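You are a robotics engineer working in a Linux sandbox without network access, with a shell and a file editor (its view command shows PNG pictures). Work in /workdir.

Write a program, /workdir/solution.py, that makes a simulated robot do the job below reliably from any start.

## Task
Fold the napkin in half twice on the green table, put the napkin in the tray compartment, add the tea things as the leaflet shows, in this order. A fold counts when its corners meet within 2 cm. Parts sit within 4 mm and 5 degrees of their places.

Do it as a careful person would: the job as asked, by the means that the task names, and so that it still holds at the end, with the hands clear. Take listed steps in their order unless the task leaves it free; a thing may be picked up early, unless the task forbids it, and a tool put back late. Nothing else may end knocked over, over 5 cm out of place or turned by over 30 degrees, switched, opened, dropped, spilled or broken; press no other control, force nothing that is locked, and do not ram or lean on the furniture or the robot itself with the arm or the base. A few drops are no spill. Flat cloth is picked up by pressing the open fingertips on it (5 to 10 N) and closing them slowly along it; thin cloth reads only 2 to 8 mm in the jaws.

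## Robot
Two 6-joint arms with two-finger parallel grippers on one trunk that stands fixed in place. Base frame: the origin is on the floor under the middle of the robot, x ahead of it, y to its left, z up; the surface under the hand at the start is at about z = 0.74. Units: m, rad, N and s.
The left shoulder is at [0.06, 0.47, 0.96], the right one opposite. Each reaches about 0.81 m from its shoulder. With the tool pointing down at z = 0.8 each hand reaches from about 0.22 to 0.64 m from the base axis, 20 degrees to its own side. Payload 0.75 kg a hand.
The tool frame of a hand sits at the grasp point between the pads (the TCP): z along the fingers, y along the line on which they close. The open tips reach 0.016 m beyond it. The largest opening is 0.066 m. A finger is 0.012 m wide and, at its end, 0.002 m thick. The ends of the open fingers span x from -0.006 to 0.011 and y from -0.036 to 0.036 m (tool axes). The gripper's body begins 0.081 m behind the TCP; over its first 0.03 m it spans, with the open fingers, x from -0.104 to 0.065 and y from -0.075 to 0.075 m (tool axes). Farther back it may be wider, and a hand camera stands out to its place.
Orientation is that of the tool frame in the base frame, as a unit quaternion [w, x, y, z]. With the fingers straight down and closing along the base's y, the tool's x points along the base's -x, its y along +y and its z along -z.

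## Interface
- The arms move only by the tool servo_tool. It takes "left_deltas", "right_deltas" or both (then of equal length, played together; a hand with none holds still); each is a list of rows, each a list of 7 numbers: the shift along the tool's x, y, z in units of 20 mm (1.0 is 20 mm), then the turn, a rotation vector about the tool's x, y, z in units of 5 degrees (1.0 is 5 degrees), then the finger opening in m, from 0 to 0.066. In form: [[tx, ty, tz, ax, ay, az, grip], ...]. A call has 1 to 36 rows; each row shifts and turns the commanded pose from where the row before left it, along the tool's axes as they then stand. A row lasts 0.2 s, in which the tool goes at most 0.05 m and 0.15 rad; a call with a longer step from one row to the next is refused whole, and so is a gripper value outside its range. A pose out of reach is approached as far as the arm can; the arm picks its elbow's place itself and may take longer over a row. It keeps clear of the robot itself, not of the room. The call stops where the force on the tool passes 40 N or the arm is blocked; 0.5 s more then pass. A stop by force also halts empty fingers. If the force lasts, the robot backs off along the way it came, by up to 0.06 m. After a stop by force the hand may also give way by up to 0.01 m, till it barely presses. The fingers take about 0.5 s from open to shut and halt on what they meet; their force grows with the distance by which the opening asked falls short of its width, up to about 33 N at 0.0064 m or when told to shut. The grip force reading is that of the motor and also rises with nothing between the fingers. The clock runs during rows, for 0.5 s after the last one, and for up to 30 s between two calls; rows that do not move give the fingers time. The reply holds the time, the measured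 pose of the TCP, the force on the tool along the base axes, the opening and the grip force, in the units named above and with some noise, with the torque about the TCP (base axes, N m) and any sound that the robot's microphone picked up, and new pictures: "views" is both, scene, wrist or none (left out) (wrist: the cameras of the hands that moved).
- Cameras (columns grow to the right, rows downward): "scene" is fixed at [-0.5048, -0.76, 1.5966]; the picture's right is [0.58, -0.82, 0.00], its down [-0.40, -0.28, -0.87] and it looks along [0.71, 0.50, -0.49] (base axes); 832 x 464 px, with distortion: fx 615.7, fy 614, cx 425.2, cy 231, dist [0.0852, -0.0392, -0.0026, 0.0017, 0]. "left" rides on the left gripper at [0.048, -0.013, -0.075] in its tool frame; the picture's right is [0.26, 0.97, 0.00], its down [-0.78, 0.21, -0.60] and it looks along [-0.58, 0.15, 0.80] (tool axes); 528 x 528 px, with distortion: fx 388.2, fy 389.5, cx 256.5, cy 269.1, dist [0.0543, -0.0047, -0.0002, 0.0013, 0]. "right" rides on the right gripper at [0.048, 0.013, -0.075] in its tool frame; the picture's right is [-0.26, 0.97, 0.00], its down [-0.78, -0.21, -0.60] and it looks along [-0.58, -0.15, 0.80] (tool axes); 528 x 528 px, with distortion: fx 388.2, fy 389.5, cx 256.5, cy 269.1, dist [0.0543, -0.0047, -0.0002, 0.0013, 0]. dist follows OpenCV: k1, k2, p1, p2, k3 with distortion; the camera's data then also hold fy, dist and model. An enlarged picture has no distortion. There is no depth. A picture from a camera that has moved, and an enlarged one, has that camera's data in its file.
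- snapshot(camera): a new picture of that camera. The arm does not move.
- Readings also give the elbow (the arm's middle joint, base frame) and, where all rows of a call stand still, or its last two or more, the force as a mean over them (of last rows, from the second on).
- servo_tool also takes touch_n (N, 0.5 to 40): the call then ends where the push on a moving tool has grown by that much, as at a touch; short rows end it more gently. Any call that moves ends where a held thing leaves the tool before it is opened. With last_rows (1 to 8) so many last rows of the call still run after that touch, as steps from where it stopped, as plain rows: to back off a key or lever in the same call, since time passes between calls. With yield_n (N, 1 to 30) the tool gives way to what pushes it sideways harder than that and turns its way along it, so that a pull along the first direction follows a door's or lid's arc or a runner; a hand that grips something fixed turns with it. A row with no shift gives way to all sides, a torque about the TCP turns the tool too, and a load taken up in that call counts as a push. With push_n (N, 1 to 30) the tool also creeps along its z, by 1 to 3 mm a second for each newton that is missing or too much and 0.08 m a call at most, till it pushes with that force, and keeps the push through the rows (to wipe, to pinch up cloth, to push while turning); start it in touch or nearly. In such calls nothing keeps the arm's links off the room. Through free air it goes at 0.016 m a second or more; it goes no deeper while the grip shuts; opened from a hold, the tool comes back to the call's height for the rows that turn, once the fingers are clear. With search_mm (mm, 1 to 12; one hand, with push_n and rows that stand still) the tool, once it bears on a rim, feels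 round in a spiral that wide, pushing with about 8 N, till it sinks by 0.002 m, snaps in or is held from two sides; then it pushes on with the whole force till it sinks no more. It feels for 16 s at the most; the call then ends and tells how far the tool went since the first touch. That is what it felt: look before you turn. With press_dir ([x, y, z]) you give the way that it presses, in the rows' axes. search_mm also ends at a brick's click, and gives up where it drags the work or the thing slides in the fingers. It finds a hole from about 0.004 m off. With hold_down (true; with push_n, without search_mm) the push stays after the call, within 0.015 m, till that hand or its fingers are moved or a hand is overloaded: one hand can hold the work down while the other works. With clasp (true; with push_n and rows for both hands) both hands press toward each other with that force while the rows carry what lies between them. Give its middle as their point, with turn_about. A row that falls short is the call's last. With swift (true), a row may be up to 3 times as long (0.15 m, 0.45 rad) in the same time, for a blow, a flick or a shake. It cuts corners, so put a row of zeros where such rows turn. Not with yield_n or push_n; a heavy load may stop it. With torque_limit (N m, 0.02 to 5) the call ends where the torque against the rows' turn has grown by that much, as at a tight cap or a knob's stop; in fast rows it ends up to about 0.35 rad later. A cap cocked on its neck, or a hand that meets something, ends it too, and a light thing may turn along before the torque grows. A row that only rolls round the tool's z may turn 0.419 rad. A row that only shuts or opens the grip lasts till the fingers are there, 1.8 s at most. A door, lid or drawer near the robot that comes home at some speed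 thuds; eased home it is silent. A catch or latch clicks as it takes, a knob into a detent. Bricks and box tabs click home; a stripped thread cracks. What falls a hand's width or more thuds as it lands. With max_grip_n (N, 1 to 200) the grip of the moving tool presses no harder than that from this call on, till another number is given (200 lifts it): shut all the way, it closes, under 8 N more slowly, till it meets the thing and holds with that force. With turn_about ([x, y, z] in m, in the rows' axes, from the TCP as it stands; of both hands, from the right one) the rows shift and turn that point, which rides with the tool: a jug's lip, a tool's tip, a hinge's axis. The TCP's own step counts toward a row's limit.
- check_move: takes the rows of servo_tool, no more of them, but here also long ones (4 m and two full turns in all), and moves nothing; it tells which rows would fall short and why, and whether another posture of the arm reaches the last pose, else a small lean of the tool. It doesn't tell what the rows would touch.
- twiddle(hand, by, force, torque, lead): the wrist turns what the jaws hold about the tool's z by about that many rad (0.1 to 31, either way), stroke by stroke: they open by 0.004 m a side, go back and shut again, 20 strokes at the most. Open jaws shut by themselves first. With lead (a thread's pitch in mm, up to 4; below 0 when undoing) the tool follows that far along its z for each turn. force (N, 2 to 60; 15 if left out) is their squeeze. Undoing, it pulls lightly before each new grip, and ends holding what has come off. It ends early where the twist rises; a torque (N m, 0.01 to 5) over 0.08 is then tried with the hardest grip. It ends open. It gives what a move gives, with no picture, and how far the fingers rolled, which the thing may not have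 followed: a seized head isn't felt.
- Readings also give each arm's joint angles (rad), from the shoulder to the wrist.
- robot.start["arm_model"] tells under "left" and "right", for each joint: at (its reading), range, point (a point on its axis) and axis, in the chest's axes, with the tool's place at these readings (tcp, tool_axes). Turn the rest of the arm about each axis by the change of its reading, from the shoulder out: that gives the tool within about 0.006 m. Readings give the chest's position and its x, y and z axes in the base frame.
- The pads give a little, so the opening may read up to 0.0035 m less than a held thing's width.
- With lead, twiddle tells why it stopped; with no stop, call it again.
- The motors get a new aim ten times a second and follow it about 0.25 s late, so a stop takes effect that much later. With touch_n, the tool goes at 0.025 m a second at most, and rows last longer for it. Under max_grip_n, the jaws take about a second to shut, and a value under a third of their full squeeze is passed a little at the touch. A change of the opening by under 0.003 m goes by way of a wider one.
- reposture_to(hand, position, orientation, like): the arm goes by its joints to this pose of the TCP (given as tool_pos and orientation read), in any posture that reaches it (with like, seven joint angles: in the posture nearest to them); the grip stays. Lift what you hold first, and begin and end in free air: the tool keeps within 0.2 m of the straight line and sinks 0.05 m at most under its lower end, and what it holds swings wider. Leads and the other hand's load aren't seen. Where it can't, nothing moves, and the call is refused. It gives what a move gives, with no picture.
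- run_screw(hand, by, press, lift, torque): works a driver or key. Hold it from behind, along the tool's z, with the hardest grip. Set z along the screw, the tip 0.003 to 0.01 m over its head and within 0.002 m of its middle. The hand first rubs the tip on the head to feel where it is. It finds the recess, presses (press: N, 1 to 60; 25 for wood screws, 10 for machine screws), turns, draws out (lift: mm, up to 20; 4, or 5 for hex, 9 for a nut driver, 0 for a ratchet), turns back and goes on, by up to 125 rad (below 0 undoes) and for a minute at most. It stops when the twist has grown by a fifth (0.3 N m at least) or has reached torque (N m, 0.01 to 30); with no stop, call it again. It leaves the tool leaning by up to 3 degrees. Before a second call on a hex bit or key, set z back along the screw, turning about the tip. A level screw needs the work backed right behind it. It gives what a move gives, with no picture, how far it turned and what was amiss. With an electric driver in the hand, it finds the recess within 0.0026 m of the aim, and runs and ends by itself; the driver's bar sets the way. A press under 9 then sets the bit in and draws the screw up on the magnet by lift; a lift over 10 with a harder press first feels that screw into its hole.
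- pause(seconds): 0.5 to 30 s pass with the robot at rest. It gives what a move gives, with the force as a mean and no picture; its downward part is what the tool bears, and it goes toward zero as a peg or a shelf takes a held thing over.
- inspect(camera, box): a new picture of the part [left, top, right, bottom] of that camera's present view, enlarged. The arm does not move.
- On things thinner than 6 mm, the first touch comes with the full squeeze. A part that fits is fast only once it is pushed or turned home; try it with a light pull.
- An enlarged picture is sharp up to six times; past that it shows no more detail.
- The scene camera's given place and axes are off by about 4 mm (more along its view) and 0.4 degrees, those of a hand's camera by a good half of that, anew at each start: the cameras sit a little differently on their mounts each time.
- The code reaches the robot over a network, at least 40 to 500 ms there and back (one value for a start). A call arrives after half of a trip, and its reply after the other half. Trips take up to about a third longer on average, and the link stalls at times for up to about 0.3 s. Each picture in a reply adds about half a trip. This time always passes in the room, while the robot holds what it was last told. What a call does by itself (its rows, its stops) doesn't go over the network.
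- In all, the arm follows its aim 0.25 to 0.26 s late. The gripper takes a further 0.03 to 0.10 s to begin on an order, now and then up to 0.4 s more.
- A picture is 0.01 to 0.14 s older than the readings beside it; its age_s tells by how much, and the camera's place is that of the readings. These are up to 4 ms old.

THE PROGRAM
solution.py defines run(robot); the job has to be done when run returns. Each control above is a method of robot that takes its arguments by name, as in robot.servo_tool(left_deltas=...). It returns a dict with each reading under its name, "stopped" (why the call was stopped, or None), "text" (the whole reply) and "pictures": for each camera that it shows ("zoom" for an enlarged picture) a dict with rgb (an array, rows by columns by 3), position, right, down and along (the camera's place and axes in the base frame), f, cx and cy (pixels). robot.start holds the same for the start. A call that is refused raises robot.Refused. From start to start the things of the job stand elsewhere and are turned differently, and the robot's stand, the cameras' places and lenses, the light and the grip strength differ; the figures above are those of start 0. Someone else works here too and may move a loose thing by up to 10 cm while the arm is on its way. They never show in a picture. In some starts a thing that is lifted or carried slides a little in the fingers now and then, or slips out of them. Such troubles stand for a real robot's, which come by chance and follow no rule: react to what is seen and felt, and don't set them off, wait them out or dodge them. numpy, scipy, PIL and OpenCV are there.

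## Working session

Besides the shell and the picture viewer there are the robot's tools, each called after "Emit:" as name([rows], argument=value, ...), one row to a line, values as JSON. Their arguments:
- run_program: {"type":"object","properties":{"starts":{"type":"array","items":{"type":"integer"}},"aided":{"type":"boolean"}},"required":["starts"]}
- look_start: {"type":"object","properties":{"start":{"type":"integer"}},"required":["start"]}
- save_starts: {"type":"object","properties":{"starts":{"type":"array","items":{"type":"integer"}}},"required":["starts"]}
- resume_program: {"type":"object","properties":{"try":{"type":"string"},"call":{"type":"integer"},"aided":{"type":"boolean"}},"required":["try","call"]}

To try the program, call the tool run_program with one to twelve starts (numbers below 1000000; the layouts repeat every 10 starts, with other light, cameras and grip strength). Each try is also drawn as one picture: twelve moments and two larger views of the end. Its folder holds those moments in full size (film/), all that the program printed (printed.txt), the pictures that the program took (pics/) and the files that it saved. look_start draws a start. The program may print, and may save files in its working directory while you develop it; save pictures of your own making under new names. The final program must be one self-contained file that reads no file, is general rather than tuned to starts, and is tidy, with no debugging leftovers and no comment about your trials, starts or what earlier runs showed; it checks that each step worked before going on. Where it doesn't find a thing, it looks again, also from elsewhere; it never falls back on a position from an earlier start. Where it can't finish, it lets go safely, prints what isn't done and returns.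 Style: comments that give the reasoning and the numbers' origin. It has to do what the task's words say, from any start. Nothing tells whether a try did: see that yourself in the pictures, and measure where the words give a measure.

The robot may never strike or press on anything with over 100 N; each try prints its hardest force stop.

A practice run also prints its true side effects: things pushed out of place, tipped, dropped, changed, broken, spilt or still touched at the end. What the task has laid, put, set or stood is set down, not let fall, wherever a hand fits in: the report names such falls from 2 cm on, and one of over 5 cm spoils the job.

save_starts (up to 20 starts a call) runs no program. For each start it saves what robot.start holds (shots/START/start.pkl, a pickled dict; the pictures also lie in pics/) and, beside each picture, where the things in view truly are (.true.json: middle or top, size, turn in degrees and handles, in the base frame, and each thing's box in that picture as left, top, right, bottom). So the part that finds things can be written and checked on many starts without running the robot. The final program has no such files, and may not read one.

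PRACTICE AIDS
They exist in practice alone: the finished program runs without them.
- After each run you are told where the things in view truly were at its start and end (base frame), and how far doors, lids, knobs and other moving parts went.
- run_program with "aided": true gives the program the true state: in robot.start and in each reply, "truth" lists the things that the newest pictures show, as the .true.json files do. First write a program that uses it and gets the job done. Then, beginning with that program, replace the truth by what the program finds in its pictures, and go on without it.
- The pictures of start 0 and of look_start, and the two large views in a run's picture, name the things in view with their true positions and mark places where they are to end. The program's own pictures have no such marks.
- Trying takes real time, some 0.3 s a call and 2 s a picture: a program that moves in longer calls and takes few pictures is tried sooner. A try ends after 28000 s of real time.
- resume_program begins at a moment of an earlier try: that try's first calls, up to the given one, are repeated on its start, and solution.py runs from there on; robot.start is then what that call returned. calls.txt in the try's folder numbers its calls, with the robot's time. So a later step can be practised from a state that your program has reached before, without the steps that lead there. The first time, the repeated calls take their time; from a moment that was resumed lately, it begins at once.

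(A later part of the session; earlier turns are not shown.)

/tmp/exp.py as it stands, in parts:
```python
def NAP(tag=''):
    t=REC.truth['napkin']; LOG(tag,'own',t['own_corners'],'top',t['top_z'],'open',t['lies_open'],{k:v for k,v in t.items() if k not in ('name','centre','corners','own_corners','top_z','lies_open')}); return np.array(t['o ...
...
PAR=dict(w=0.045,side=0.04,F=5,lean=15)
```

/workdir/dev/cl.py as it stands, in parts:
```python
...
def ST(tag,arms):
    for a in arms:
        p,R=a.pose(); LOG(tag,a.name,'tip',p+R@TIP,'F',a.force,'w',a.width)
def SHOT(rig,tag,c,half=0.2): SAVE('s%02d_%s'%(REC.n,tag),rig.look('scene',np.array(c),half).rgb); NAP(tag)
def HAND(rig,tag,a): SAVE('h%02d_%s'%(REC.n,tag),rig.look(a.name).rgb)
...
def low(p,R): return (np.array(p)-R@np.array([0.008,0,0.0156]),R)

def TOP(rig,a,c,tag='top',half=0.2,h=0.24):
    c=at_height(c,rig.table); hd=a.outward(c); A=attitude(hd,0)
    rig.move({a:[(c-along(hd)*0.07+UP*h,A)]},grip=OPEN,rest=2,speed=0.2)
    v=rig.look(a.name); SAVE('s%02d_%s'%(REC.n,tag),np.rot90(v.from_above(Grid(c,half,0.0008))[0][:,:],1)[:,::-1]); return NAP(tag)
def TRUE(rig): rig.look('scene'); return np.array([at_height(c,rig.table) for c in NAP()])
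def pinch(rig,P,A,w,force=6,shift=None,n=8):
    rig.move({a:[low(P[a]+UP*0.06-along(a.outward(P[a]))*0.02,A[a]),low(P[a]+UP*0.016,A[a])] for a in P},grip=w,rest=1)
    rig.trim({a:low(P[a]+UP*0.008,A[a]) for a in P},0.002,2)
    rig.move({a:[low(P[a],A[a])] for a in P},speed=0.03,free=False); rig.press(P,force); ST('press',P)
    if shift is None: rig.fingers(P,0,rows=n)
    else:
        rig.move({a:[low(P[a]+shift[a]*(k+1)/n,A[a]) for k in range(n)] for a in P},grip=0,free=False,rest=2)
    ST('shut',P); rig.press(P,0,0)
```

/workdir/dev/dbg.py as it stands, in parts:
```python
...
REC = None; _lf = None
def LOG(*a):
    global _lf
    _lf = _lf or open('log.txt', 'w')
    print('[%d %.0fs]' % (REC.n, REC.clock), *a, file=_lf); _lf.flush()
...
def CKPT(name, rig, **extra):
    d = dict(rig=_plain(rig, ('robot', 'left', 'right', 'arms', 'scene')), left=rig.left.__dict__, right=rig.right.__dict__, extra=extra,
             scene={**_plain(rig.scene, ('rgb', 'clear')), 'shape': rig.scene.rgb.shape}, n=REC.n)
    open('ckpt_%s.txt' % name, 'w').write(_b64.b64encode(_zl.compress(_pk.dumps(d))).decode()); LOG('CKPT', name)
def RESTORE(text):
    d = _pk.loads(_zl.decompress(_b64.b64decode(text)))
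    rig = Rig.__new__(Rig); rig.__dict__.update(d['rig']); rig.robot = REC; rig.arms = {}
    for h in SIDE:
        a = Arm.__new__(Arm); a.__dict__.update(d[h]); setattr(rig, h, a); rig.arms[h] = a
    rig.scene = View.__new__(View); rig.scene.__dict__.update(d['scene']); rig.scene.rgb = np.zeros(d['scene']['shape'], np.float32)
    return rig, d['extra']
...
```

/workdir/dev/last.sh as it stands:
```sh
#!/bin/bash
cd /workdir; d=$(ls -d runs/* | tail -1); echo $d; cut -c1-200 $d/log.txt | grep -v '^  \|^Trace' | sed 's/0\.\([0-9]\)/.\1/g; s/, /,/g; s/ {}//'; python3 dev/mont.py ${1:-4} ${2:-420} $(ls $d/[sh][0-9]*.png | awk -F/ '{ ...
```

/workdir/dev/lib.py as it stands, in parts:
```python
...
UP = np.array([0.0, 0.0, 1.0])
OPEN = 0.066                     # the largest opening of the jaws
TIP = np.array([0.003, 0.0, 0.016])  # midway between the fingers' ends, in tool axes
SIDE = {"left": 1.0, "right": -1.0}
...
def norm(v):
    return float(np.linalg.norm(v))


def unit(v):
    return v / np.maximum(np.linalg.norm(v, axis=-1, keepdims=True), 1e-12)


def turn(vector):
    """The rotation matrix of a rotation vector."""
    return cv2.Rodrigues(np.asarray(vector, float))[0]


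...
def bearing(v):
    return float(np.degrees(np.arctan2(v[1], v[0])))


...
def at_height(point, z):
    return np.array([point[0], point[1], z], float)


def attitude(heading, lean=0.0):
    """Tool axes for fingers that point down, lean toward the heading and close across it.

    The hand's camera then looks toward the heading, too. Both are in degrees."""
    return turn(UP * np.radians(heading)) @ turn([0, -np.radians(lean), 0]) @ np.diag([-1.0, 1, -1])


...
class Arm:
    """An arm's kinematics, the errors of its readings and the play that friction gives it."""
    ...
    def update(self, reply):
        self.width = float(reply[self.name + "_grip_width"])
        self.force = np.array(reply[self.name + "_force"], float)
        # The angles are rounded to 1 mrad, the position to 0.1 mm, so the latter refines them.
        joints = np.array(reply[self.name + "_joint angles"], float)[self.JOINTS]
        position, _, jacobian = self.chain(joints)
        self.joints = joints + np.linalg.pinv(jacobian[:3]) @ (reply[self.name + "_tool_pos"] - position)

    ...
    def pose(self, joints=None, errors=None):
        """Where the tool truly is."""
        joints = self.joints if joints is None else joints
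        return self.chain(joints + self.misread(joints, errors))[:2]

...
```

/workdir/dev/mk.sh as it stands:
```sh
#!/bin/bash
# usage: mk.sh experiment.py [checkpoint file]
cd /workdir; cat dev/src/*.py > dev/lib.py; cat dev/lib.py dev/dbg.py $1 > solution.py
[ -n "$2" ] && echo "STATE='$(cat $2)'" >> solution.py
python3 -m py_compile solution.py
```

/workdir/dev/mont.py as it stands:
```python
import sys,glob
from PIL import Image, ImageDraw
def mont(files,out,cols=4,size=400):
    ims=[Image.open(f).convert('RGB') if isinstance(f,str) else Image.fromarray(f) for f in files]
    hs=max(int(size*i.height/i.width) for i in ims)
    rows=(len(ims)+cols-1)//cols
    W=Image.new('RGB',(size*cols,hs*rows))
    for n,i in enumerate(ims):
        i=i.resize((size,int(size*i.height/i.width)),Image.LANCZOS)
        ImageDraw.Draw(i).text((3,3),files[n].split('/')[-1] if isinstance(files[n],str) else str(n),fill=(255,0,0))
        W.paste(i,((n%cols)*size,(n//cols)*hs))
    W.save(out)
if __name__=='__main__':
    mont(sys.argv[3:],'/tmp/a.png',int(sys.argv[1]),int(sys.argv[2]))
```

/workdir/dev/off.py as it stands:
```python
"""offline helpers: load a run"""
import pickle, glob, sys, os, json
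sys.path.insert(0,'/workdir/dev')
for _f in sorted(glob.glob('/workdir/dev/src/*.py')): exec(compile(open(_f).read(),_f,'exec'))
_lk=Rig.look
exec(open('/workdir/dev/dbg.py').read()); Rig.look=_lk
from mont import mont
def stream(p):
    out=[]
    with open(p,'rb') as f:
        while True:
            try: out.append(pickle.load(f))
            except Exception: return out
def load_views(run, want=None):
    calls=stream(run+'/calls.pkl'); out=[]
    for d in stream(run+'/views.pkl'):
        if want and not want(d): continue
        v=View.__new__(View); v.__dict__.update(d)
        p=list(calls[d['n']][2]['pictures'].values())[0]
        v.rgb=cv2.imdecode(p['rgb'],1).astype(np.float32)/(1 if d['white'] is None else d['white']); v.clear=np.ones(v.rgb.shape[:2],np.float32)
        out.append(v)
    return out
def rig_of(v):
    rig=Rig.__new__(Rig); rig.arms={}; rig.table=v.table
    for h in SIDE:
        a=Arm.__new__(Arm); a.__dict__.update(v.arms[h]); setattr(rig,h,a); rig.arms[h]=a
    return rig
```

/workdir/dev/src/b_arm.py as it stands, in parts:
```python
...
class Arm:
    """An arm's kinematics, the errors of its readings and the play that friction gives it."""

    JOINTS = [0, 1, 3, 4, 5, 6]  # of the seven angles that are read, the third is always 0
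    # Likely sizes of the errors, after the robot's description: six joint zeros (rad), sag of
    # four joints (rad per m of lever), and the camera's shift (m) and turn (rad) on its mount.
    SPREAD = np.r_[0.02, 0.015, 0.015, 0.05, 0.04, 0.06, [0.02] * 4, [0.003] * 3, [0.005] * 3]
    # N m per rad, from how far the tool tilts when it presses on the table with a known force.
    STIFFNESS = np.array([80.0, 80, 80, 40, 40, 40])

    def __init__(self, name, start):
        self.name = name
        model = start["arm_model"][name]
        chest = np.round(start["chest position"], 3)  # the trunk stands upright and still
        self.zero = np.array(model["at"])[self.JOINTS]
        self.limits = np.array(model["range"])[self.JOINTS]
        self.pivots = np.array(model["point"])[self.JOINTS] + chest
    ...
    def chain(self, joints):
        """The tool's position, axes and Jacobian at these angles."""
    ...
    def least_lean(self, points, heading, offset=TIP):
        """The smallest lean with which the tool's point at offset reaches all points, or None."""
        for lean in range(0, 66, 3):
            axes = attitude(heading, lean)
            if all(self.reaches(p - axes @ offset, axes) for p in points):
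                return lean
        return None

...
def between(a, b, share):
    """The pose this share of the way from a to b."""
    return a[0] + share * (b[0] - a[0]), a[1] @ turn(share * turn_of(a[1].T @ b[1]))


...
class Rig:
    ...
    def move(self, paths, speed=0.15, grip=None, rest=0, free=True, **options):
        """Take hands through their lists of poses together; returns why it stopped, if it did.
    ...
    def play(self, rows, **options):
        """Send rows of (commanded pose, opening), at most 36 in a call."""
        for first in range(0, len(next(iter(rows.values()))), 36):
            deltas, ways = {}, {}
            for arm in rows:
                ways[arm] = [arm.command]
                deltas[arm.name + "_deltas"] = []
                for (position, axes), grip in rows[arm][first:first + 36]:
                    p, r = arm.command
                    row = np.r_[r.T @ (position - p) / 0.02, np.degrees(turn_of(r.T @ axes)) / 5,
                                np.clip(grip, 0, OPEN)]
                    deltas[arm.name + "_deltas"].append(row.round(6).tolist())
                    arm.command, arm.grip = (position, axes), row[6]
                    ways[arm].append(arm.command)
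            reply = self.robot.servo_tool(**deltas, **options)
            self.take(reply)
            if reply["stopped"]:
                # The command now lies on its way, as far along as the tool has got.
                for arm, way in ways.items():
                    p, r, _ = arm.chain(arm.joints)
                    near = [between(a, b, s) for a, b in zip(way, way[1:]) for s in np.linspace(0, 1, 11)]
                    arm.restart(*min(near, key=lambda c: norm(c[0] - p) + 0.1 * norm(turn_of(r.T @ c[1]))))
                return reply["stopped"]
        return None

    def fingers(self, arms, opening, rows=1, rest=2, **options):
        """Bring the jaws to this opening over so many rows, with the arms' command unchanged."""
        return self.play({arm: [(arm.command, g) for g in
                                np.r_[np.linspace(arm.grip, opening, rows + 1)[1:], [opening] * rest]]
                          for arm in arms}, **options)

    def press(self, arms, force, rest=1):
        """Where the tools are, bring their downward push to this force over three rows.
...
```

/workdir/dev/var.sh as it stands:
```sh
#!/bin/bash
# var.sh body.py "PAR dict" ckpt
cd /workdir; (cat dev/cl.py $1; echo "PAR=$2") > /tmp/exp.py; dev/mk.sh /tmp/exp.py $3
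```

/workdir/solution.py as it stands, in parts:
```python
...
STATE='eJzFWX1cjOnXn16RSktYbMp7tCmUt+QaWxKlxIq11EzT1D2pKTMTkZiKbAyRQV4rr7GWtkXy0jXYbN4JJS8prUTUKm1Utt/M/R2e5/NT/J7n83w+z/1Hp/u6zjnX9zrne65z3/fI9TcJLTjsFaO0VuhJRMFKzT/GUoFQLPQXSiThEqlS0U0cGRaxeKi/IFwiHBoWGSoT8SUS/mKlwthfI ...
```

Emit:
resume_program(try="007_start1", call=22, aided=true)

```text
start 1: the program ran to its end; ended at 95 s after 40 calls; force stops 0; side effects: none; picture: runs/016_start1/film.png
truly, at the start (base frame, m): napkin middle [0.474, 0.04, 0.74], its own corners [[0.306, 0.191, 0.74], [0.323, -0.128, 0.74], [0.642, -0.111, 0.74], [0.625, 0.208, 0.74]], 100% lying open; green table top [0.614, 0.0, 0.74], turned -90.0 degrees; tray compartment top [0.418, -0.315, 0.746], turned -90.0 degrees; pink tea beaker middle [0.69, 0.318, 0.785], turned -56.0 degrees; steel tea strainer middle [0.537, 0.449, 0.773], turned -92.0 degrees; panda lid middle [0.315, 0.407, 0.759], turned -72.0 degrees; green tea caddy middle [0.692, 0.176, 0.771], turned -94.0 degrees; yellow sugar pot middle [0.556, 0.322, 0.766], turned -77.0 degrees; yellow sugar lid middle [0.475, 0.318, 0.755], turned -106.0 degrees
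truly, at the end (base frame, m): napkin middle [0.384, -0.073, 0.746], its own corners [[0.44, 0.018, 0.742], [0.428, 0.019, 0.746], [0.464, 0.0, 0.742], [0.442, 0.013, 0.743]], 24% lying open; green table top [0.614, 0.0, 0.74], turned -90.0 degrees; tray compartment top [0.418, -0.315, 0.746], turned -90.0 degrees; pink tea beaker middle [0.69, 0.318, 0.785], turned -56.0 degrees; steel tea strainer middle [0.537, 0.449, 0.773], turned -92.0 degrees; panda lid middle [0.315, 0.407, 0.759], turned -72.0 degrees; green tea caddy middle [0.692, 0.176, 0.771], turned -94.0 degrees; yellow sugar pot middle [0.556, 0.322, 0.766], turned -77.0 degrees; yellow sugar lid middle [0.475, 0.318, 0.755], turned -106.0 degrees; bamboo tea tray middle [0.466, -0.315, 0.752], turned -90.0 degrees
```

```bash
cd /workdir && dev/last.sh
```

```text
runs/016_start1
[1 25s]  own [[.306,.191,.74],[.323,-.128,.74],[.642,-.111,.74],[.625,.208,.74]] top .74 open 1.0
[5 35s] press left tip [.468  .1558 .7426] F [11.3 -5.5 2.4] w .0445
[5 35s] press right tip [ .4798 -.0727  .7433] F [-4.6 -4.7 20. ] w .0469
[6 40s] shut left tip [.4666 .1556 .7427] F [ 6.  -4.3 2.9] w .0015
[6 40s] shut right tip [ .4797 -.0707  .743 ] F [ 2.7  .4 22.9] w .0017
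[9 41s] shut own [[.327,.192,.74],[.352,-.127,.74],[.613,-.113,.74],[.599,.207,.74]] top .754 open .86
[10 45s] up left tip [.4888 .1151 .8853] F [-15.4  11.5  -2.9] w .0015
[10 45s] up right tip [ .5028 -.1114  .884 ] F [ .3  1.2 -7.5] w .0015
[11 45s] up own [[.463,.158,.748],[.483,-.157,.75],[.484,-.158,.75],[.487,.159,.747]] top .895 open .08
[13 49s] mid own [[.468,.155,.74],[.497,-.161,.74],[.5,-.163,.741],[.494,.154,.746]] top .829 open .28
[14 52s] down left tip [.3244 .1057 .7529] F [ 2.9 -2.   3.2] w .0015
[14 52s] down right tip [ .3379 -.1217  .7542] F [3.4 1.3 3.5] w .0015
[15 52s] down own [[.453,.158,.74],[.468,-.162,.74],[.472,-.163,.741],[.455,.157,.74]] top .761 open .45
[20 64s] top own [[.454,.158,.74],[.467,-.162,.74],[.471,-.163,.741],[.455,.157,.74]] top .753 open .47
[21 64s] end own [[.454,.158,.74],[.467,-.162,.74],[.471,-.163,.741],[.455,.157,.74]] top .753 open .47
[21 64s] MISS [-.001  .001  0.   ] [-.004  .001 -.001]
[21 64s] CKPT fold1
[21 64s] -1.0
[26 72s] press right tip [ .3856 -.0056  .7424] F [11.6 17.1 24.2] w .0451
[27 74s] STOPPED stopped in row 3 (right hand): the held thing left the tool; the commanded pose is now the measured one
[27 74s] shut right tip [ .3854 -.0054  .7427] F [-.2 -.7  1.7] w .0281
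[30 80s] up right tip [ .3845 -.009   .8922] F [13.5 18.8 -.8] w .0019
[31 80s] up own [[.446,.005,.747],[.44,-.003,.743],[.469,-.026,.762],[.444,.016,.752]] top .912 open .07
[33 83s] mid own [[.45,.04,.74],[.436,.04,.742],[.47,.011,.74],[.45,.038,.741]] top .838 open .17
[34 87s] down right tip [ .3889 -.1296  .7531] F [1.2 1.7 3.5] w .0019
[35 87s] down own [[.44,.018,.742],[.428,.019,.746],[.464,.0,.742],[.442,.013,.743]] top .763 open .24
[39 94s] top own [[.44,.018,.742],[.428,.019,.746],[.464,.0,.742],[.442,.013,.743]] top .761 open .24
[40 94s] end own [[.44,.018,.742],[.428,.019,.746],[.464,.0,.742],[.442,.013,.743]] top .761 open .24
[40 94s] CKPT fold2
[40 94s] real time 341.67728090286255 cpu 1.935928107
```

View /tmp/a.png

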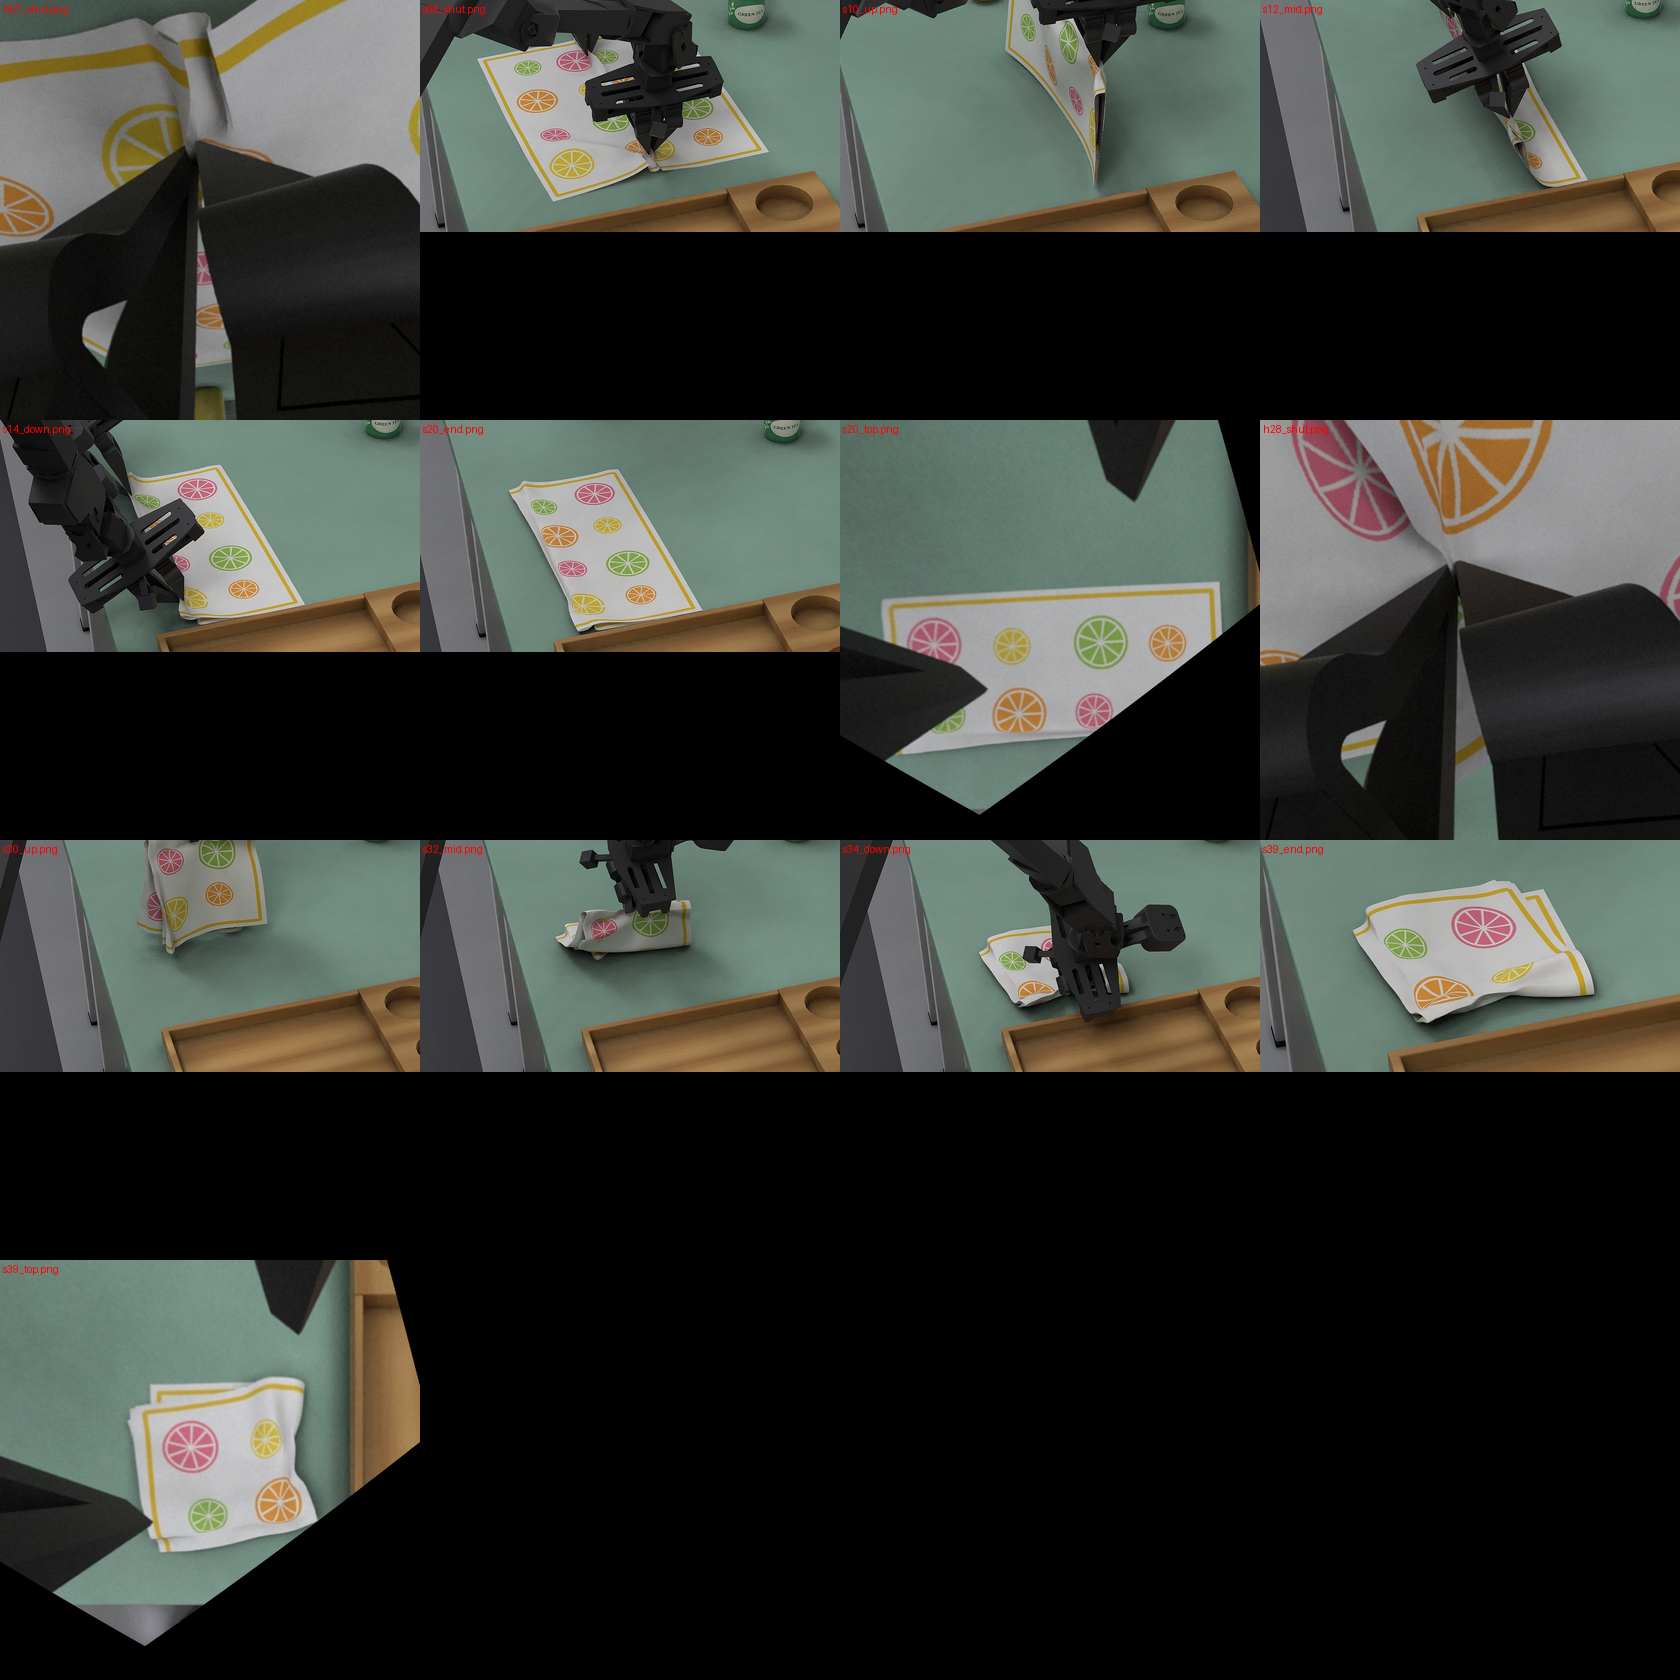

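```bash
cd /workdir && sed -n '1,3p;41,46p' runs/016_start1/calls.txt | cut -c1-150; grep -h STOPPED runs/*/log.txt | cut -c1-220 | sort -u | head; cat > /tmp/t.py <<'E'
exec(open('/workdir/dev/off.py').read())
run='runs/016_start1'
calls=stream(run+'/calls.pkl'); d=stream(run+'/views.pkl')[0]
for h,ks in (('left',(2,3,4,5,6)),('right',(2,3,4,5,6)),('right',(22,23,24,25,26,27))):
    a=Arm.__new__(Arm); a.__dict__.update(d['arms'][h])
    for k in ks:
        a.update(calls[k][2]); p,R=a.pose()
        print(h,k,p+R@TIP,a.joints[:3],a.force,np.array(calls[k][1].get(h+'_deltas',[[0]*7])).sum(0)[:3]*20)
for r in sorted(glob.glob('runs/00[2-5]*/')):
    for f in glob.glob(r+'calls.txt'):
        for l in open(f):
            if 'stop' in l: print(l[:200])
E
python3 /tmp/t.py; grep -rh "stopped" runs/00[2-5]*/printed.txt | cut -c1-250 | head -5
```

```text
1 2.5 s servo_tool
2 2.7 s snapshot
3 4.9 s servo_tool
41 63.5 s servo_tool
42 63.6 s snapshot
43 64.0 s inspect
44 67.0 s servo_tool
45 68.5 s servo_tool
46 69.6 s servo_tool
[27 74s] STOPPED stopped in row 3 (right hand): the held thing left the tool; the commanded pose is now the measured one
left 2 [0.4726 0.1547 0.7598] [0.5616 0.7212 1.4786] [-8.7  6.5  4.2] [-254.6466  -84.2064  310.7051]
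left 3 [0.4684 0.1547 0.7513] [0.5624 0.7328 1.4915] [ 3.7 -2.   4.2] [ 6.3317 -8.5373 11.738 ]
left 4 [0.468  0.1554 0.7429] [0.565  0.7469 1.4967] [ 3.5 -0.7  6.8] [ 2.8182 -0.5259  8.7858]
left 5 [0.468  0.1558 0.7426] [0.5622 0.7469 1.4994] [11.3 -5.5 20.4] [ 12.9754 -11.0938  17.8366]
left 6 [0.4666 0.1556 0.7427] [0.564  0.7447 1.5032] [ 6.  -4.3 20.9] [0. 0. 0.]
right 2 [ 0.482  -0.0769  0.7612] [0.6789 0.9062 1.1053] [-13.6 -11.9   3.8] [-317.0128  125.5423  318.4657]
right 3 [ 0.4811 -0.0747  0.75  ] [0.6832 0.9303 1.0978] [-15.  -11.8   4.2] [ 0.8275  1.8281 11.3072]
right 4 [ 0.4803 -0.0731  0.7433] [0.6843 0.944  1.096 ] [1.1 0.9 6.9] [ 5.5871  4.0742 10.5589]
right 5 [ 0.4798 -0.0727  0.7433] [0.6859 0.947  1.0892] [-4.6 -4.7 20. ] [15.3782 10.5712 23.0613]
right 6 [ 0.4797 -0.0707  0.743 ] [0.6879 0.9494 1.086 ] [ 2.7  0.4 22.9] [0. 0. 0.]
right 22 [ 0.3861 -0.0032  0.7576] [0.9607 1.0169 0.8725] [-14.6 -20.4   2.9] [-23.9995  53.3125 206.5129]
right 23 [ 0.3889 -0.006   0.7497] [0.9533 1.0255 0.8831] [2.8 4.9 4.7] [-0.9938 -6.2608 12.4717]
right 24 [ 0.3871 -0.0051  0.7492] [0.9567 1.0263 0.8832] [-2.3 -4.   2.3] [ 2.8604  2.5222 -3.3697]
right 25 [ 0.3856 -0.0056  0.7426] [0.9556 1.0315 0.8961] [3.9 6.4 7. ] [ 0.2324 -2.5977 12.7841]
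right 26 [ 0.3856 -0.0056  0.7424] [0.9559 1.0305 0.8989] [11.6 17.1 24.2] [  7.4152 -10.0024  24.9489]
right 27 [ 0.3854 -0.0054  0.7427] [0.9554 1.0299 0.8989] [-0.2 -0.7  1.7] [0. 0. 0.]
STOP stopped in row 11 (right hand): the force on the tool changed by as much as was asked; the commanded pose now lies on the row's line, as far along as the tool got
```

```bash
cd /workdir && sed -i 's/s\/0\\\./s\/\\b0\\./' dev/last.sh && python3 - <<'E'
p='dev/src/b_arm.py'; s=open(p).read()
s=s.replace('''    # N m per rad, from how far the tool tilts when it presses on the table with a known force.
    STIFFNESS = np.array([80.0, 80, 80, 40, 40, 40])''','''    # N m per rad, from how the force reading grows as the command sinks into the table.
    STIFFNESS = np.array([230.0, 230, 230, 80, 80, 80])''')
s=s.replace('''                # The command now lies on its way, as far along as the tool has got.
                for arm, way in ways.items():
                    p, r, _ = arm.chain(arm.joints)
                    near = [between(a, b, s) for a, b in zip(way, way[1:]) for s in np.linspace(0, 1, 11)]
''','''                # The command is now the reading, or lies on its way as far as the tool has got.
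                for arm, way in ways.items():
                    p, r, _ = arm.chain(arm.joints)
                    near = [between(a, b, s) for a, b in zip(way, way[1:]) for s in np.linspace(0, 1, 11)]
                    if "measured one" in reply["stopped"]:
                        near = [(p, r)]
''')
open(p,'w').write(s)
s=open('dev/cl.py').read()
s=s.replace('''    if shift is None: rig.fingers(P,0,rows=n)
''','''    if shift is None:
        for _ in range(5):
            if not rig.fingers(P,0,rows=max(1,int(n*max(a.width for a in P)/w))): break
            for a in P: a.grip=a.width; a.push=0; a.bias=0*a.bias; a.ahead[1]=1
            rig.press(P,force); ST('again',P)
''')
open('dev/cl.py','w').write(s)
E
cat > dev/e12b.py <<'E'
def main(robot):
    rig,ex=RESTORE(STATE); m=ex['middle']; L,R=rig.left,rig.right; w=PAR['w']; C=TRUE(rig)
    ey=unit(at_height(C[0]+C[3]-C[1]-C[2],0)); ex_=np.cross(ey,UP); c=at_height(C.mean(0),rig.table)-ex_*PAR['d']
    A={R:attitude(bearing(ex_),R.least_lean([c-UP*0.02],bearing(ex_)))}; P={R:c}; LOG(A[R][2,2]); H=0.16-w/2
    pinch(rig,P,A,w,PAR['F'],n=PAR['n']); HAND(rig,'shut',R); SHOT(rig,'shut',c)
    rig.move({a:[low(P[a]+UP*0.08,A[a]),low(P[a]+UP*(H+0.02),turn(ex_*0.15)@A[a])] for a in P},speed=0.07,rest=2); ST('up',P); SHOT(rig,'up',c+UP*0.05)
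    def way(a,d,h,r): return low(P[a]+ey*(0.03-d)+UP*h,turn(ex_*np.radians(r))@A[a])
    rig.move({a:[way(a,*x) for x in((0,H+0.02,15),(0.03,H-0.012,15),(0.08,H-0.06,20),(0.13,0.04,30),(0.16,0.01,30))] for a in P},speed=0.07,rest=1); ST('down',P); SHOT(rig,'down',c)
    CKPT('down2',rig,middle=m)
    rig.fingers(P,0.02,rows=2)
    rig.move({a:[way(a,*x) for x in((0.18,0.04,30),(0.16,0.12,0))] for a in P},speed=0.1); C=TOP(rig,R,c-ey*0.05); SHOT(rig,'end',c-ey*0.05,half=0.12)
    LOG('SPREAD',np.linalg.norm(C[:,None]-C,axis=2)[np.triu_indices(4,1)]); CKPT('fold2',rig,middle=m)
E
dev/var.sh dev/e12b.py "dict(w=0.05,d=0.07,F=8,n=8)" runs/016_start1/ckpt_fold1.txt
```

```text
(no output)
```

Emit:
resume_program(try="016_start1", call=43, aided=true)

```text
start 1: the program ran to its end; ended at 100 s after 18 calls; force stops 0; side effects: none; picture: runs/017_start1/film.png
truly, at the start (base frame, m): napkin middle [0.474, 0.04, 0.74], its own corners [[0.306, 0.191, 0.74], [0.323, -0.128, 0.74], [0.642, -0.111, 0.74], [0.625, 0.208, 0.74]], 100% lying open; green table top [0.614, 0.0, 0.74], turned -90.0 degrees; tray compartment top [0.418, -0.315, 0.746], turned -90.0 degrees; pink tea beaker middle [0.69, 0.318, 0.785], turned -56.0 degrees; steel tea strainer middle [0.537, 0.449, 0.773], turned -92.0 degrees; panda lid middle [0.315, 0.407, 0.759], turned -72.0 degrees; green tea caddy middle [0.692, 0.176, 0.771], turned -94.0 degrees; yellow sugar pot middle [0.556, 0.322, 0.766], turned -77.0 degrees; yellow sugar lid middle [0.475, 0.318, 0.755], turned -106.0 degrees
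truly, at the end (base frame, m): napkin middle [0.406, -0.059, 0.754], its own corners [[0.41, 0.079, 0.74], [0.426, -0.083, 0.74], [0.492, -0.021, 0.74], [0.469, -0.002, 0.749]], 24% lying open; green table top [0.614, 0.0, 0.74], turned -90.0 degrees; tray compartment top [0.418, -0.315, 0.746], turned -90.0 degrees; pink tea beaker middle [0.69, 0.318, 0.785], turned -56.0 degrees; steel tea strainer middle [0.537, 0.449, 0.773], turned -92.0 degrees; panda lid middle [0.315, 0.407, 0.759], turned -72.0 degrees; green tea caddy middle [0.692, 0.176, 0.771], turned -94.0 degrees; yellow sugar pot middle [0.556, 0.322, 0.766], turned -77.0 degrees; yellow sugar lid middle [0.475, 0.318, 0.755], turned -106.0 degrees; bamboo tea tray middle [0.466, -0.315, 0.752], turned -90.0 degrees
```

```bash
cd /workdir && dev/last.sh 3 500
```

```text
runs/017_start1
[1 64s]  own [[.454,.158,.74],[.467,-.162,.74],[.471,-.163,.741],[.455,.157,.74]] top .753 open .47
[1 64s] -1.0
[5 71s] press right tip [ .3972 -.005   .7421] F [11.4 16.7 16.6] w .05
[6 80s] shut right tip [ .397  -.0057  .7423] F [ 4.4  5.7 16.9] w .0031
[9 82s] shut own [[.45,.132,.74],[.471,-.137,.74],[.477,-.134,.741],[.45,.133,.74]] top .771 open .39
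[10 86s] up right tip [ .3956 -.0062  .8925] F [15.  20.1 -.4] w .0015
[11 86s] up own [[.423,.093,.74],[.429,-.084,.74],[.475,-.006,.761],[.452,.024,.755]] top .913 open .18
[12 91s] down right tip [ .404  -.1334  .7536] F [2.2 2.4 4.6] w .0015
[13 91s] down own [[.409,.078,.74],[.426,-.083,.74],[.49,-.02,.74],[.47,-.003,.749]] top .788 open .24
[13 91s] CKPT down2
[17 99s] top own [[.41,.079,.74],[.426,-.083,.74],[.492,-.021,.74],[.469,-.002,.749]] top .786 open .24
[18 99s] end own [[.41,.079,.74],[.426,-.083,.74],[.492,-.021,.74],[.469,-.002,.749]] top .786 open .24
[18 99s] SPREAD [.1628 .1293 .1006 .0906 .0921 .0312]
[18 99s] CKPT fold2
[18 99s] real time 224.54520440101624 cpu 1.278176382
```

View /tmp/a.png

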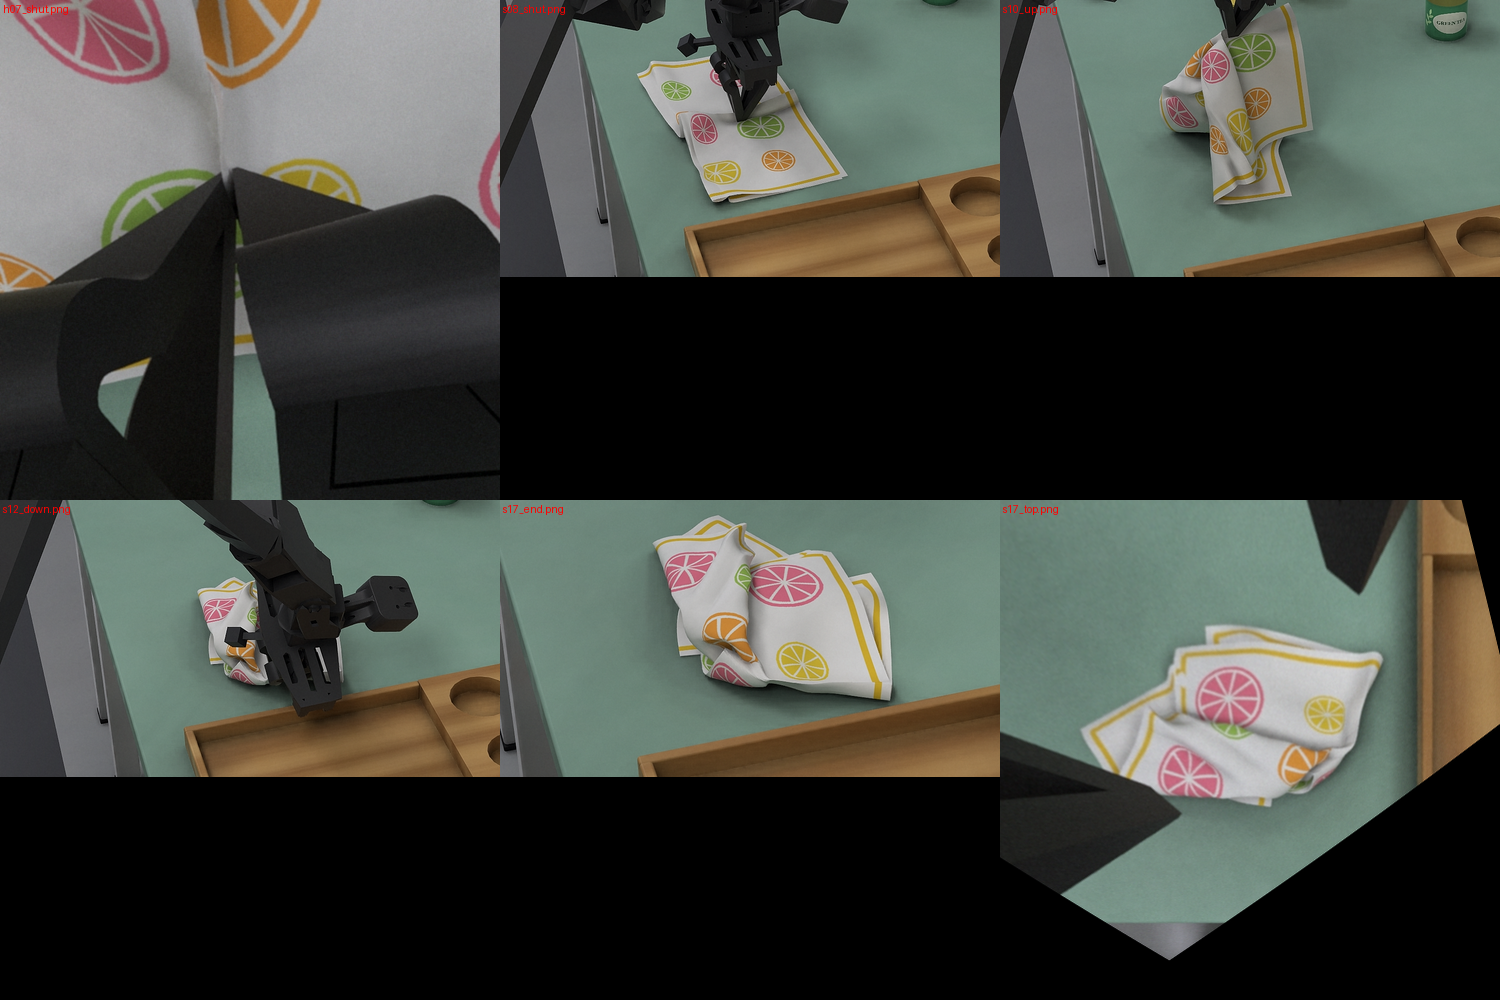

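```bash
cd /workdir && cat > dev/e13b.py <<'E'
def main(robot):
    rig,ex=RESTORE(STATE); m=ex['middle']; L,R=rig.left,rig.right; w=PAR['w']; C=TRUE(rig)
    ey=unit(at_height(C[0]+C[3]-C[1]-C[2],0)); ex_=np.cross(ey,UP); c=at_height(C.mean(0),rig.table)-ex_*PAR['d']
    rig.move({L:[(c+[0.09,0.13,0.12],attitude(-120,10))]},grip=OPEN)
    A={R:attitude(bearing(ex_),R.least_lean([c-UP*0.02],bearing(ex_)))}; P={R:c}; LOG(A[R][2,2]); H=0.16-w/2
    pinch(rig,P,A,w,PAR['F'],n=PAR['n']); HAND(rig,'shut',L)
    for h in (0.0,0.02,0.05,0.08,0.11,0.14,0.14):
        rig.move({R:[low(c+UP*h,A[R])]},speed=0.04,rest=1,free=False); ST('up',P); LOG(REC.last['right_grip_force']); HAND(rig,'up',L); NAP()
E
dev/var.sh dev/e13b.py "dict(w=0.066,d=0.07,F=8,n=6)" runs/016_start1/ckpt_fold1.txt
```

```text
(no output)
```

Emit:
resume_program(try="016_start1", call=43, aided=true)

```text
start 1: the program ran to its end; ended at 94 s after 23 calls; force stops 0; side effects: tea napkin is still touched; picture: runs/018_start1/film.png
truly, at the start (base frame, m): napkin middle [0.474, 0.04, 0.74], its own corners [[0.306, 0.191, 0.74], [0.323, -0.128, 0.74], [0.642, -0.111, 0.74], [0.625, 0.208, 0.74]], 100% lying open; green table top [0.614, 0.0, 0.74], turned -90.0 degrees; tray compartment top [0.418, -0.315, 0.746], turned -90.0 degrees; pink tea beaker middle [0.69, 0.318, 0.785], turned -56.0 degrees; steel tea strainer middle [0.537, 0.449, 0.773], turned -92.0 degrees; panda lid middle [0.315, 0.407, 0.759], turned -72.0 degrees; green tea caddy middle [0.692, 0.176, 0.771], turned -94.0 degrees; yellow sugar pot middle [0.556, 0.322, 0.766], turned -77.0 degrees; yellow sugar lid middle [0.475, 0.318, 0.755], turned -106.0 degrees
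truly, at the end (base frame, m): napkin middle [0.393, -0.01, 0.825], its own corners [[0.463, 0.004, 0.745], [0.469, -0.021, 0.759], [0.478, -0.029, 0.763], [0.463, 0.014, 0.753]], 7% lying open; green table top [0.614, 0.0, 0.74], turned -90.0 degrees; tray compartment top [0.418, -0.315, 0.746], turned -90.0 degrees; pink tea beaker middle [0.69, 0.318, 0.785], turned -56.0 degrees; green tea caddy middle [0.692, 0.176, 0.771], turned -94.0 degrees; yellow sugar pot middle [0.556, 0.322, 0.766], turned -77.0 degrees; bamboo tea tray middle [0.466, -0.315, 0.752], turned -90.0 degrees
```

```bash
cd /workdir && dev/last.sh 4 420
```

```text
runs/018_start1
[1 64s]  own [[.454,.158,.74],[.467,-.162,.74],[.471,-.163,.741],[.455,.157,.74]] top .753 open .47
[2 69s] -1.0
[6 76s] press right tip [ .3964 -.0058  .7423] F [ 3.2  5.6 15.3] w .066
[7 80s] shut right tip [ .3968 -.0057  .7423] F [ 7.7 10.3 16.5] w .002
[10 82s] up right tip [ .3968 -.0056  .7425] F [-.9 -1.3  8.6] w .002
[10 82s] 18.1
[11 82s]  own [[.46,.12,.74],[.48,-.117,.74],[.486,-.116,.741],[.461,.116,.741]] top .768 open .37
[12 84s] up right tip [ .3959 -.008   .7552] F [ 2.   2.9 -7. ] w .002
[12 84s] 18.4
[13 84s]  own [[.46,.12,.74],[.479,-.116,.74],[.485,-.116,.741],[.461,.116,.74]] top .779 open .37
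[14 86s] up right tip [ .3967 -.0075  .7854] F [-2.4 -2.4 -6.1] w .002
[14 86s] 18.4
[15 86s]  own [[.459,.109,.74],[.482,-.098,.74],[.487,-.097,.741],[.46,.104,.741]] top .809 open .33
[16 88s] up right tip [ .3962 -.0084  .8152] F [ .3  1.2 -6.8] w .002
[16 88s] 18.4
[17 88s]  own [[.461,.089,.74],[.479,-.079,.74],[.485,-.078,.741],[.462,.083,.74]] top .839 open .28
[18 90s] up right tip [ .3968 -.0076  .8439] F [-.1 -1.6 -7. ] w .002
[18 90s] 18.3
[19 90s]  own [[.464,.058,.74],[.473,-.055,.74],[.481,-.053,.741],[.464,.051,.741]] top .868 open .2
[20 92s] up right tip [ .3973 -.0073  .8758] F [-3.2 -4.4 -7.7] w .002
[20 92s] 18.5
[21 92s]  own [[.464,.006,.744],[.468,-.02,.757],[.477,-.027,.761],[.463,.015,.752]] top .9 open .07
[22 93s] up right tip [ .3977 -.0068  .8773] F [-5.1 -4.2 -8. ] w .002
[22 93s] 18.5
[23 93s]  own [[.463,.003,.745],[.469,-.021,.759],[.478,-.029,.763],[.463,.013,.753]] top .902 open .07
[23 93s] real time 176.66785764694214 cpu 1.017226488
```

View /tmp/a.png

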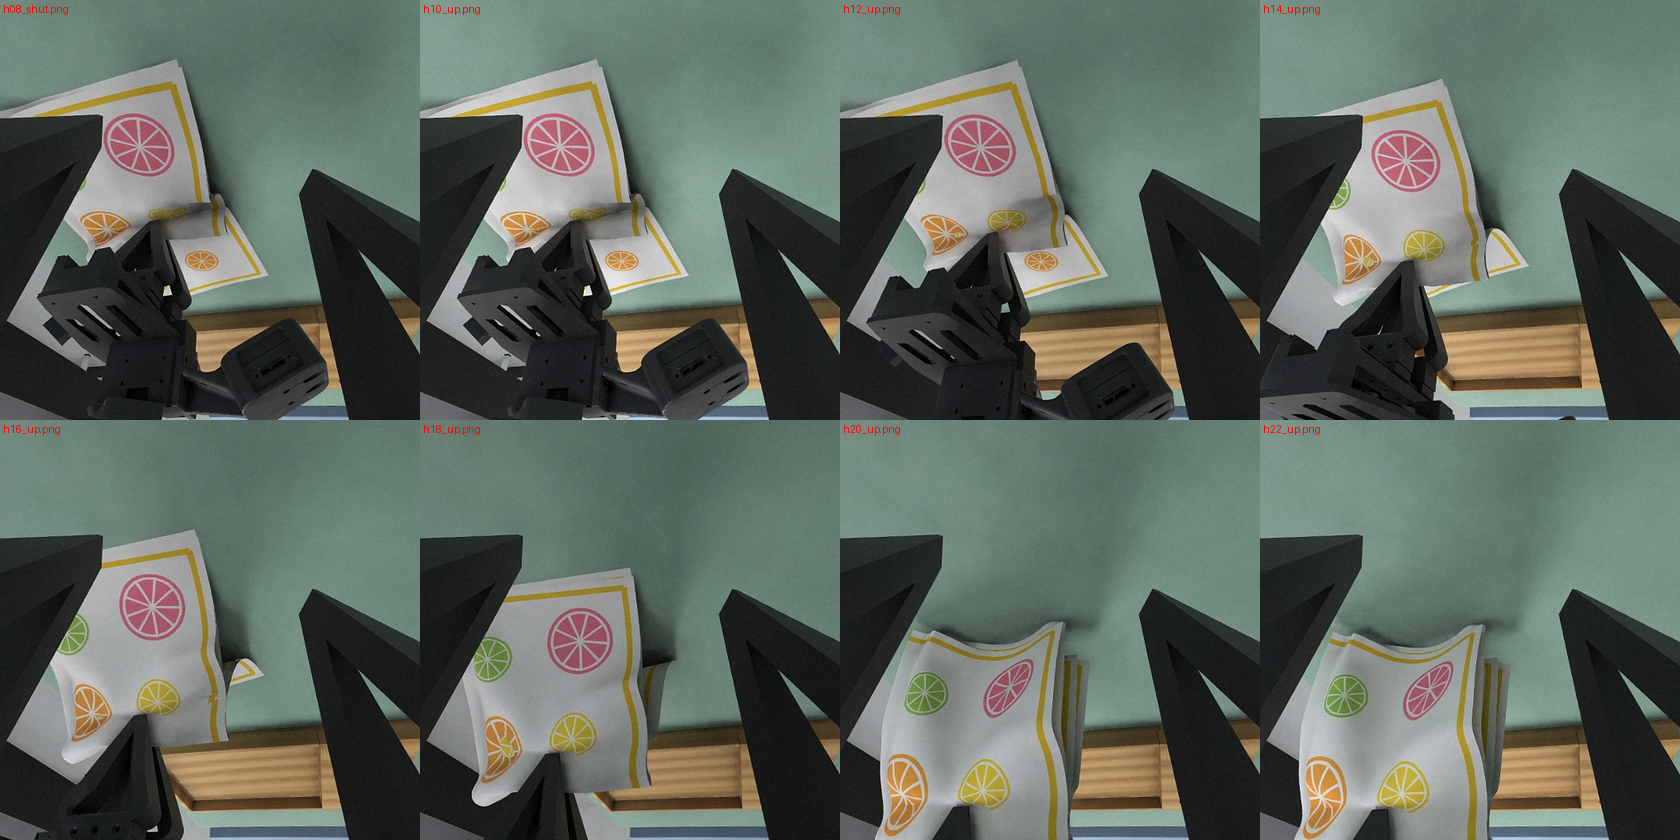

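```bash
cd /workdir && cat > /tmp/t.py <<'E'
exec(open('/workdir/dev/off.py').read())
for run in ['011','016','017','018']:
    calls=stream('runs/%s_start1/calls.pkl'%run); t=calls[0][2]['clock']
    for k,(n,kw,r) in enumerate(calls):
        if n=='servo_tool':
          for h in SIDE:
            if h+'_deltas' in kw and kw[h+'_deltas'][-1][6]==0: print(run,k,h,len(kw[h+'_deltas']),round(r['clock']-t,1),r[h+'_grip_width'],r[h+'_grip_force'],end=' | ')
        t=r.get('clock',t)
    print()
E
python3 /tmp/t.py
```

```text
011 5 left 10 4.2 0.0017 33.1 | 011 8 left 6 2.5 0.0017 33.1 | 011 11 left 4 2.1 0.0017 33.4 | 011 21 right 10 4.3 0.0015 33.1 | 011 24 right 6 2.5 0.0015 33.6 | 011 27 right 4 2.0 0.0015 33.1 | 011 38 right 10 3.3 0.0 25.7 | 011 41 right 6 2.5 0.0 25.4 | 011 44 right 4 2.0 0.0 25.5 | 011 53 left 10 3.1 0.0 20.5 | 011 56 left 6 2.5 0.0 21.2 | 011 59 left 5 2.3 0.0 21.0 | 
016 6 left 10 4.5 0.0015 33.2 | 016 6 right 10 4.5 0.0017 32.8 | 016 7 left 3 1.3 0.0015 32.9 | 016 7 right 3 1.3 0.0015 33.3 | 016 10 left 14 4.1 0.0015 32.5 | 016 10 right 14 4.1 0.0015 32.2 | 016 12 left 11 3.3 0.0015 33.4 | 016 12 right 11 3.3 0.0015 32.9 | 016 14 left 12 3.4 0.0015 32.7 | 016 14 right 12 3.4 0.0015 33.0 | 016 27 right 10 1.9 0.0281 0.0 | 016 28 right 3 1.8 0.0019 10.7 | 016 30 right 14 3.8 0.0019 10.7 | 016 32 right 14 3.8 0.0019 10.8 | 016 34 right 11 3.2 0.0019 10.5 | 
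017 6 right 10 8.5 0.0031 5.5 | 017 7 right 3 1.8 0.0015 32.8 | 017 10 right 14 4.1 0.0015 33.1 | 017 12 right 23 5.6 0.0015 32.5 | 
018 7 right 8 3.7 0.002 18.8 | 018 8 right 3 1.2 0.002 18.2 | 018 10 right 2 1.4 0.002 18.1 | 018 12 right 4 1.8 0.002 18.4 | 018 14 right 5 2.0 0.002 18.4 | 018 16 right 5 1.9 0.002 18.4 | 018 18 right 5 2.0 0.002 18.3 | 018 20 right 5 2.0 0.002 18.5 | 018 22 right 2 1.4 0.002 18.5 | 
```

```bash
cd /workdir && python3 - <<'E'
s=open('dev/cl.py').read()
s=s.replace('''            if not rig.fingers(P,0,rows=max(1,int(n*max(a.width for a in P)/w))): break
''','''            if not rig.fingers(P,0,rows=max(1,int(max(a.width for a in P)/0.0109)),rest=0): break
''')
s=s.replace("'w',a.width)","'w',a.width,REC.last.get(a.name+'_grip_force'))")
s=s.replace("rig.press(P,0,0)","rig.press(P,0,2); ST('eased',P)")
open('dev/cl.py','w').write(s)
s=open('dev/e12b.py').read()
s=s.replace("ey*(0.03-d)","ey*(0.045-d)").replace("((0,H+0.02,15),(0.03,H-0.012,15),(0.08,H-0.06,20),(0.13,0.04,30),(0.16,0.01,30))","((0,H+0.02,15),(0.04,H-0.005,15),(0.09,H-0.05,20),(0.14,0.035,25),(0.165,0.008,25))").replace("(0.18,0.04,30)","(0.18,0.045,25)")
open('dev/e12b.py','w').write(s)
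E
dev/var.sh dev/e12b.py "dict(w=0.066,d=0.07,F=8,n=8)" runs/016_start1/ckpt_fold1.txt
```

```text
(no output)
```

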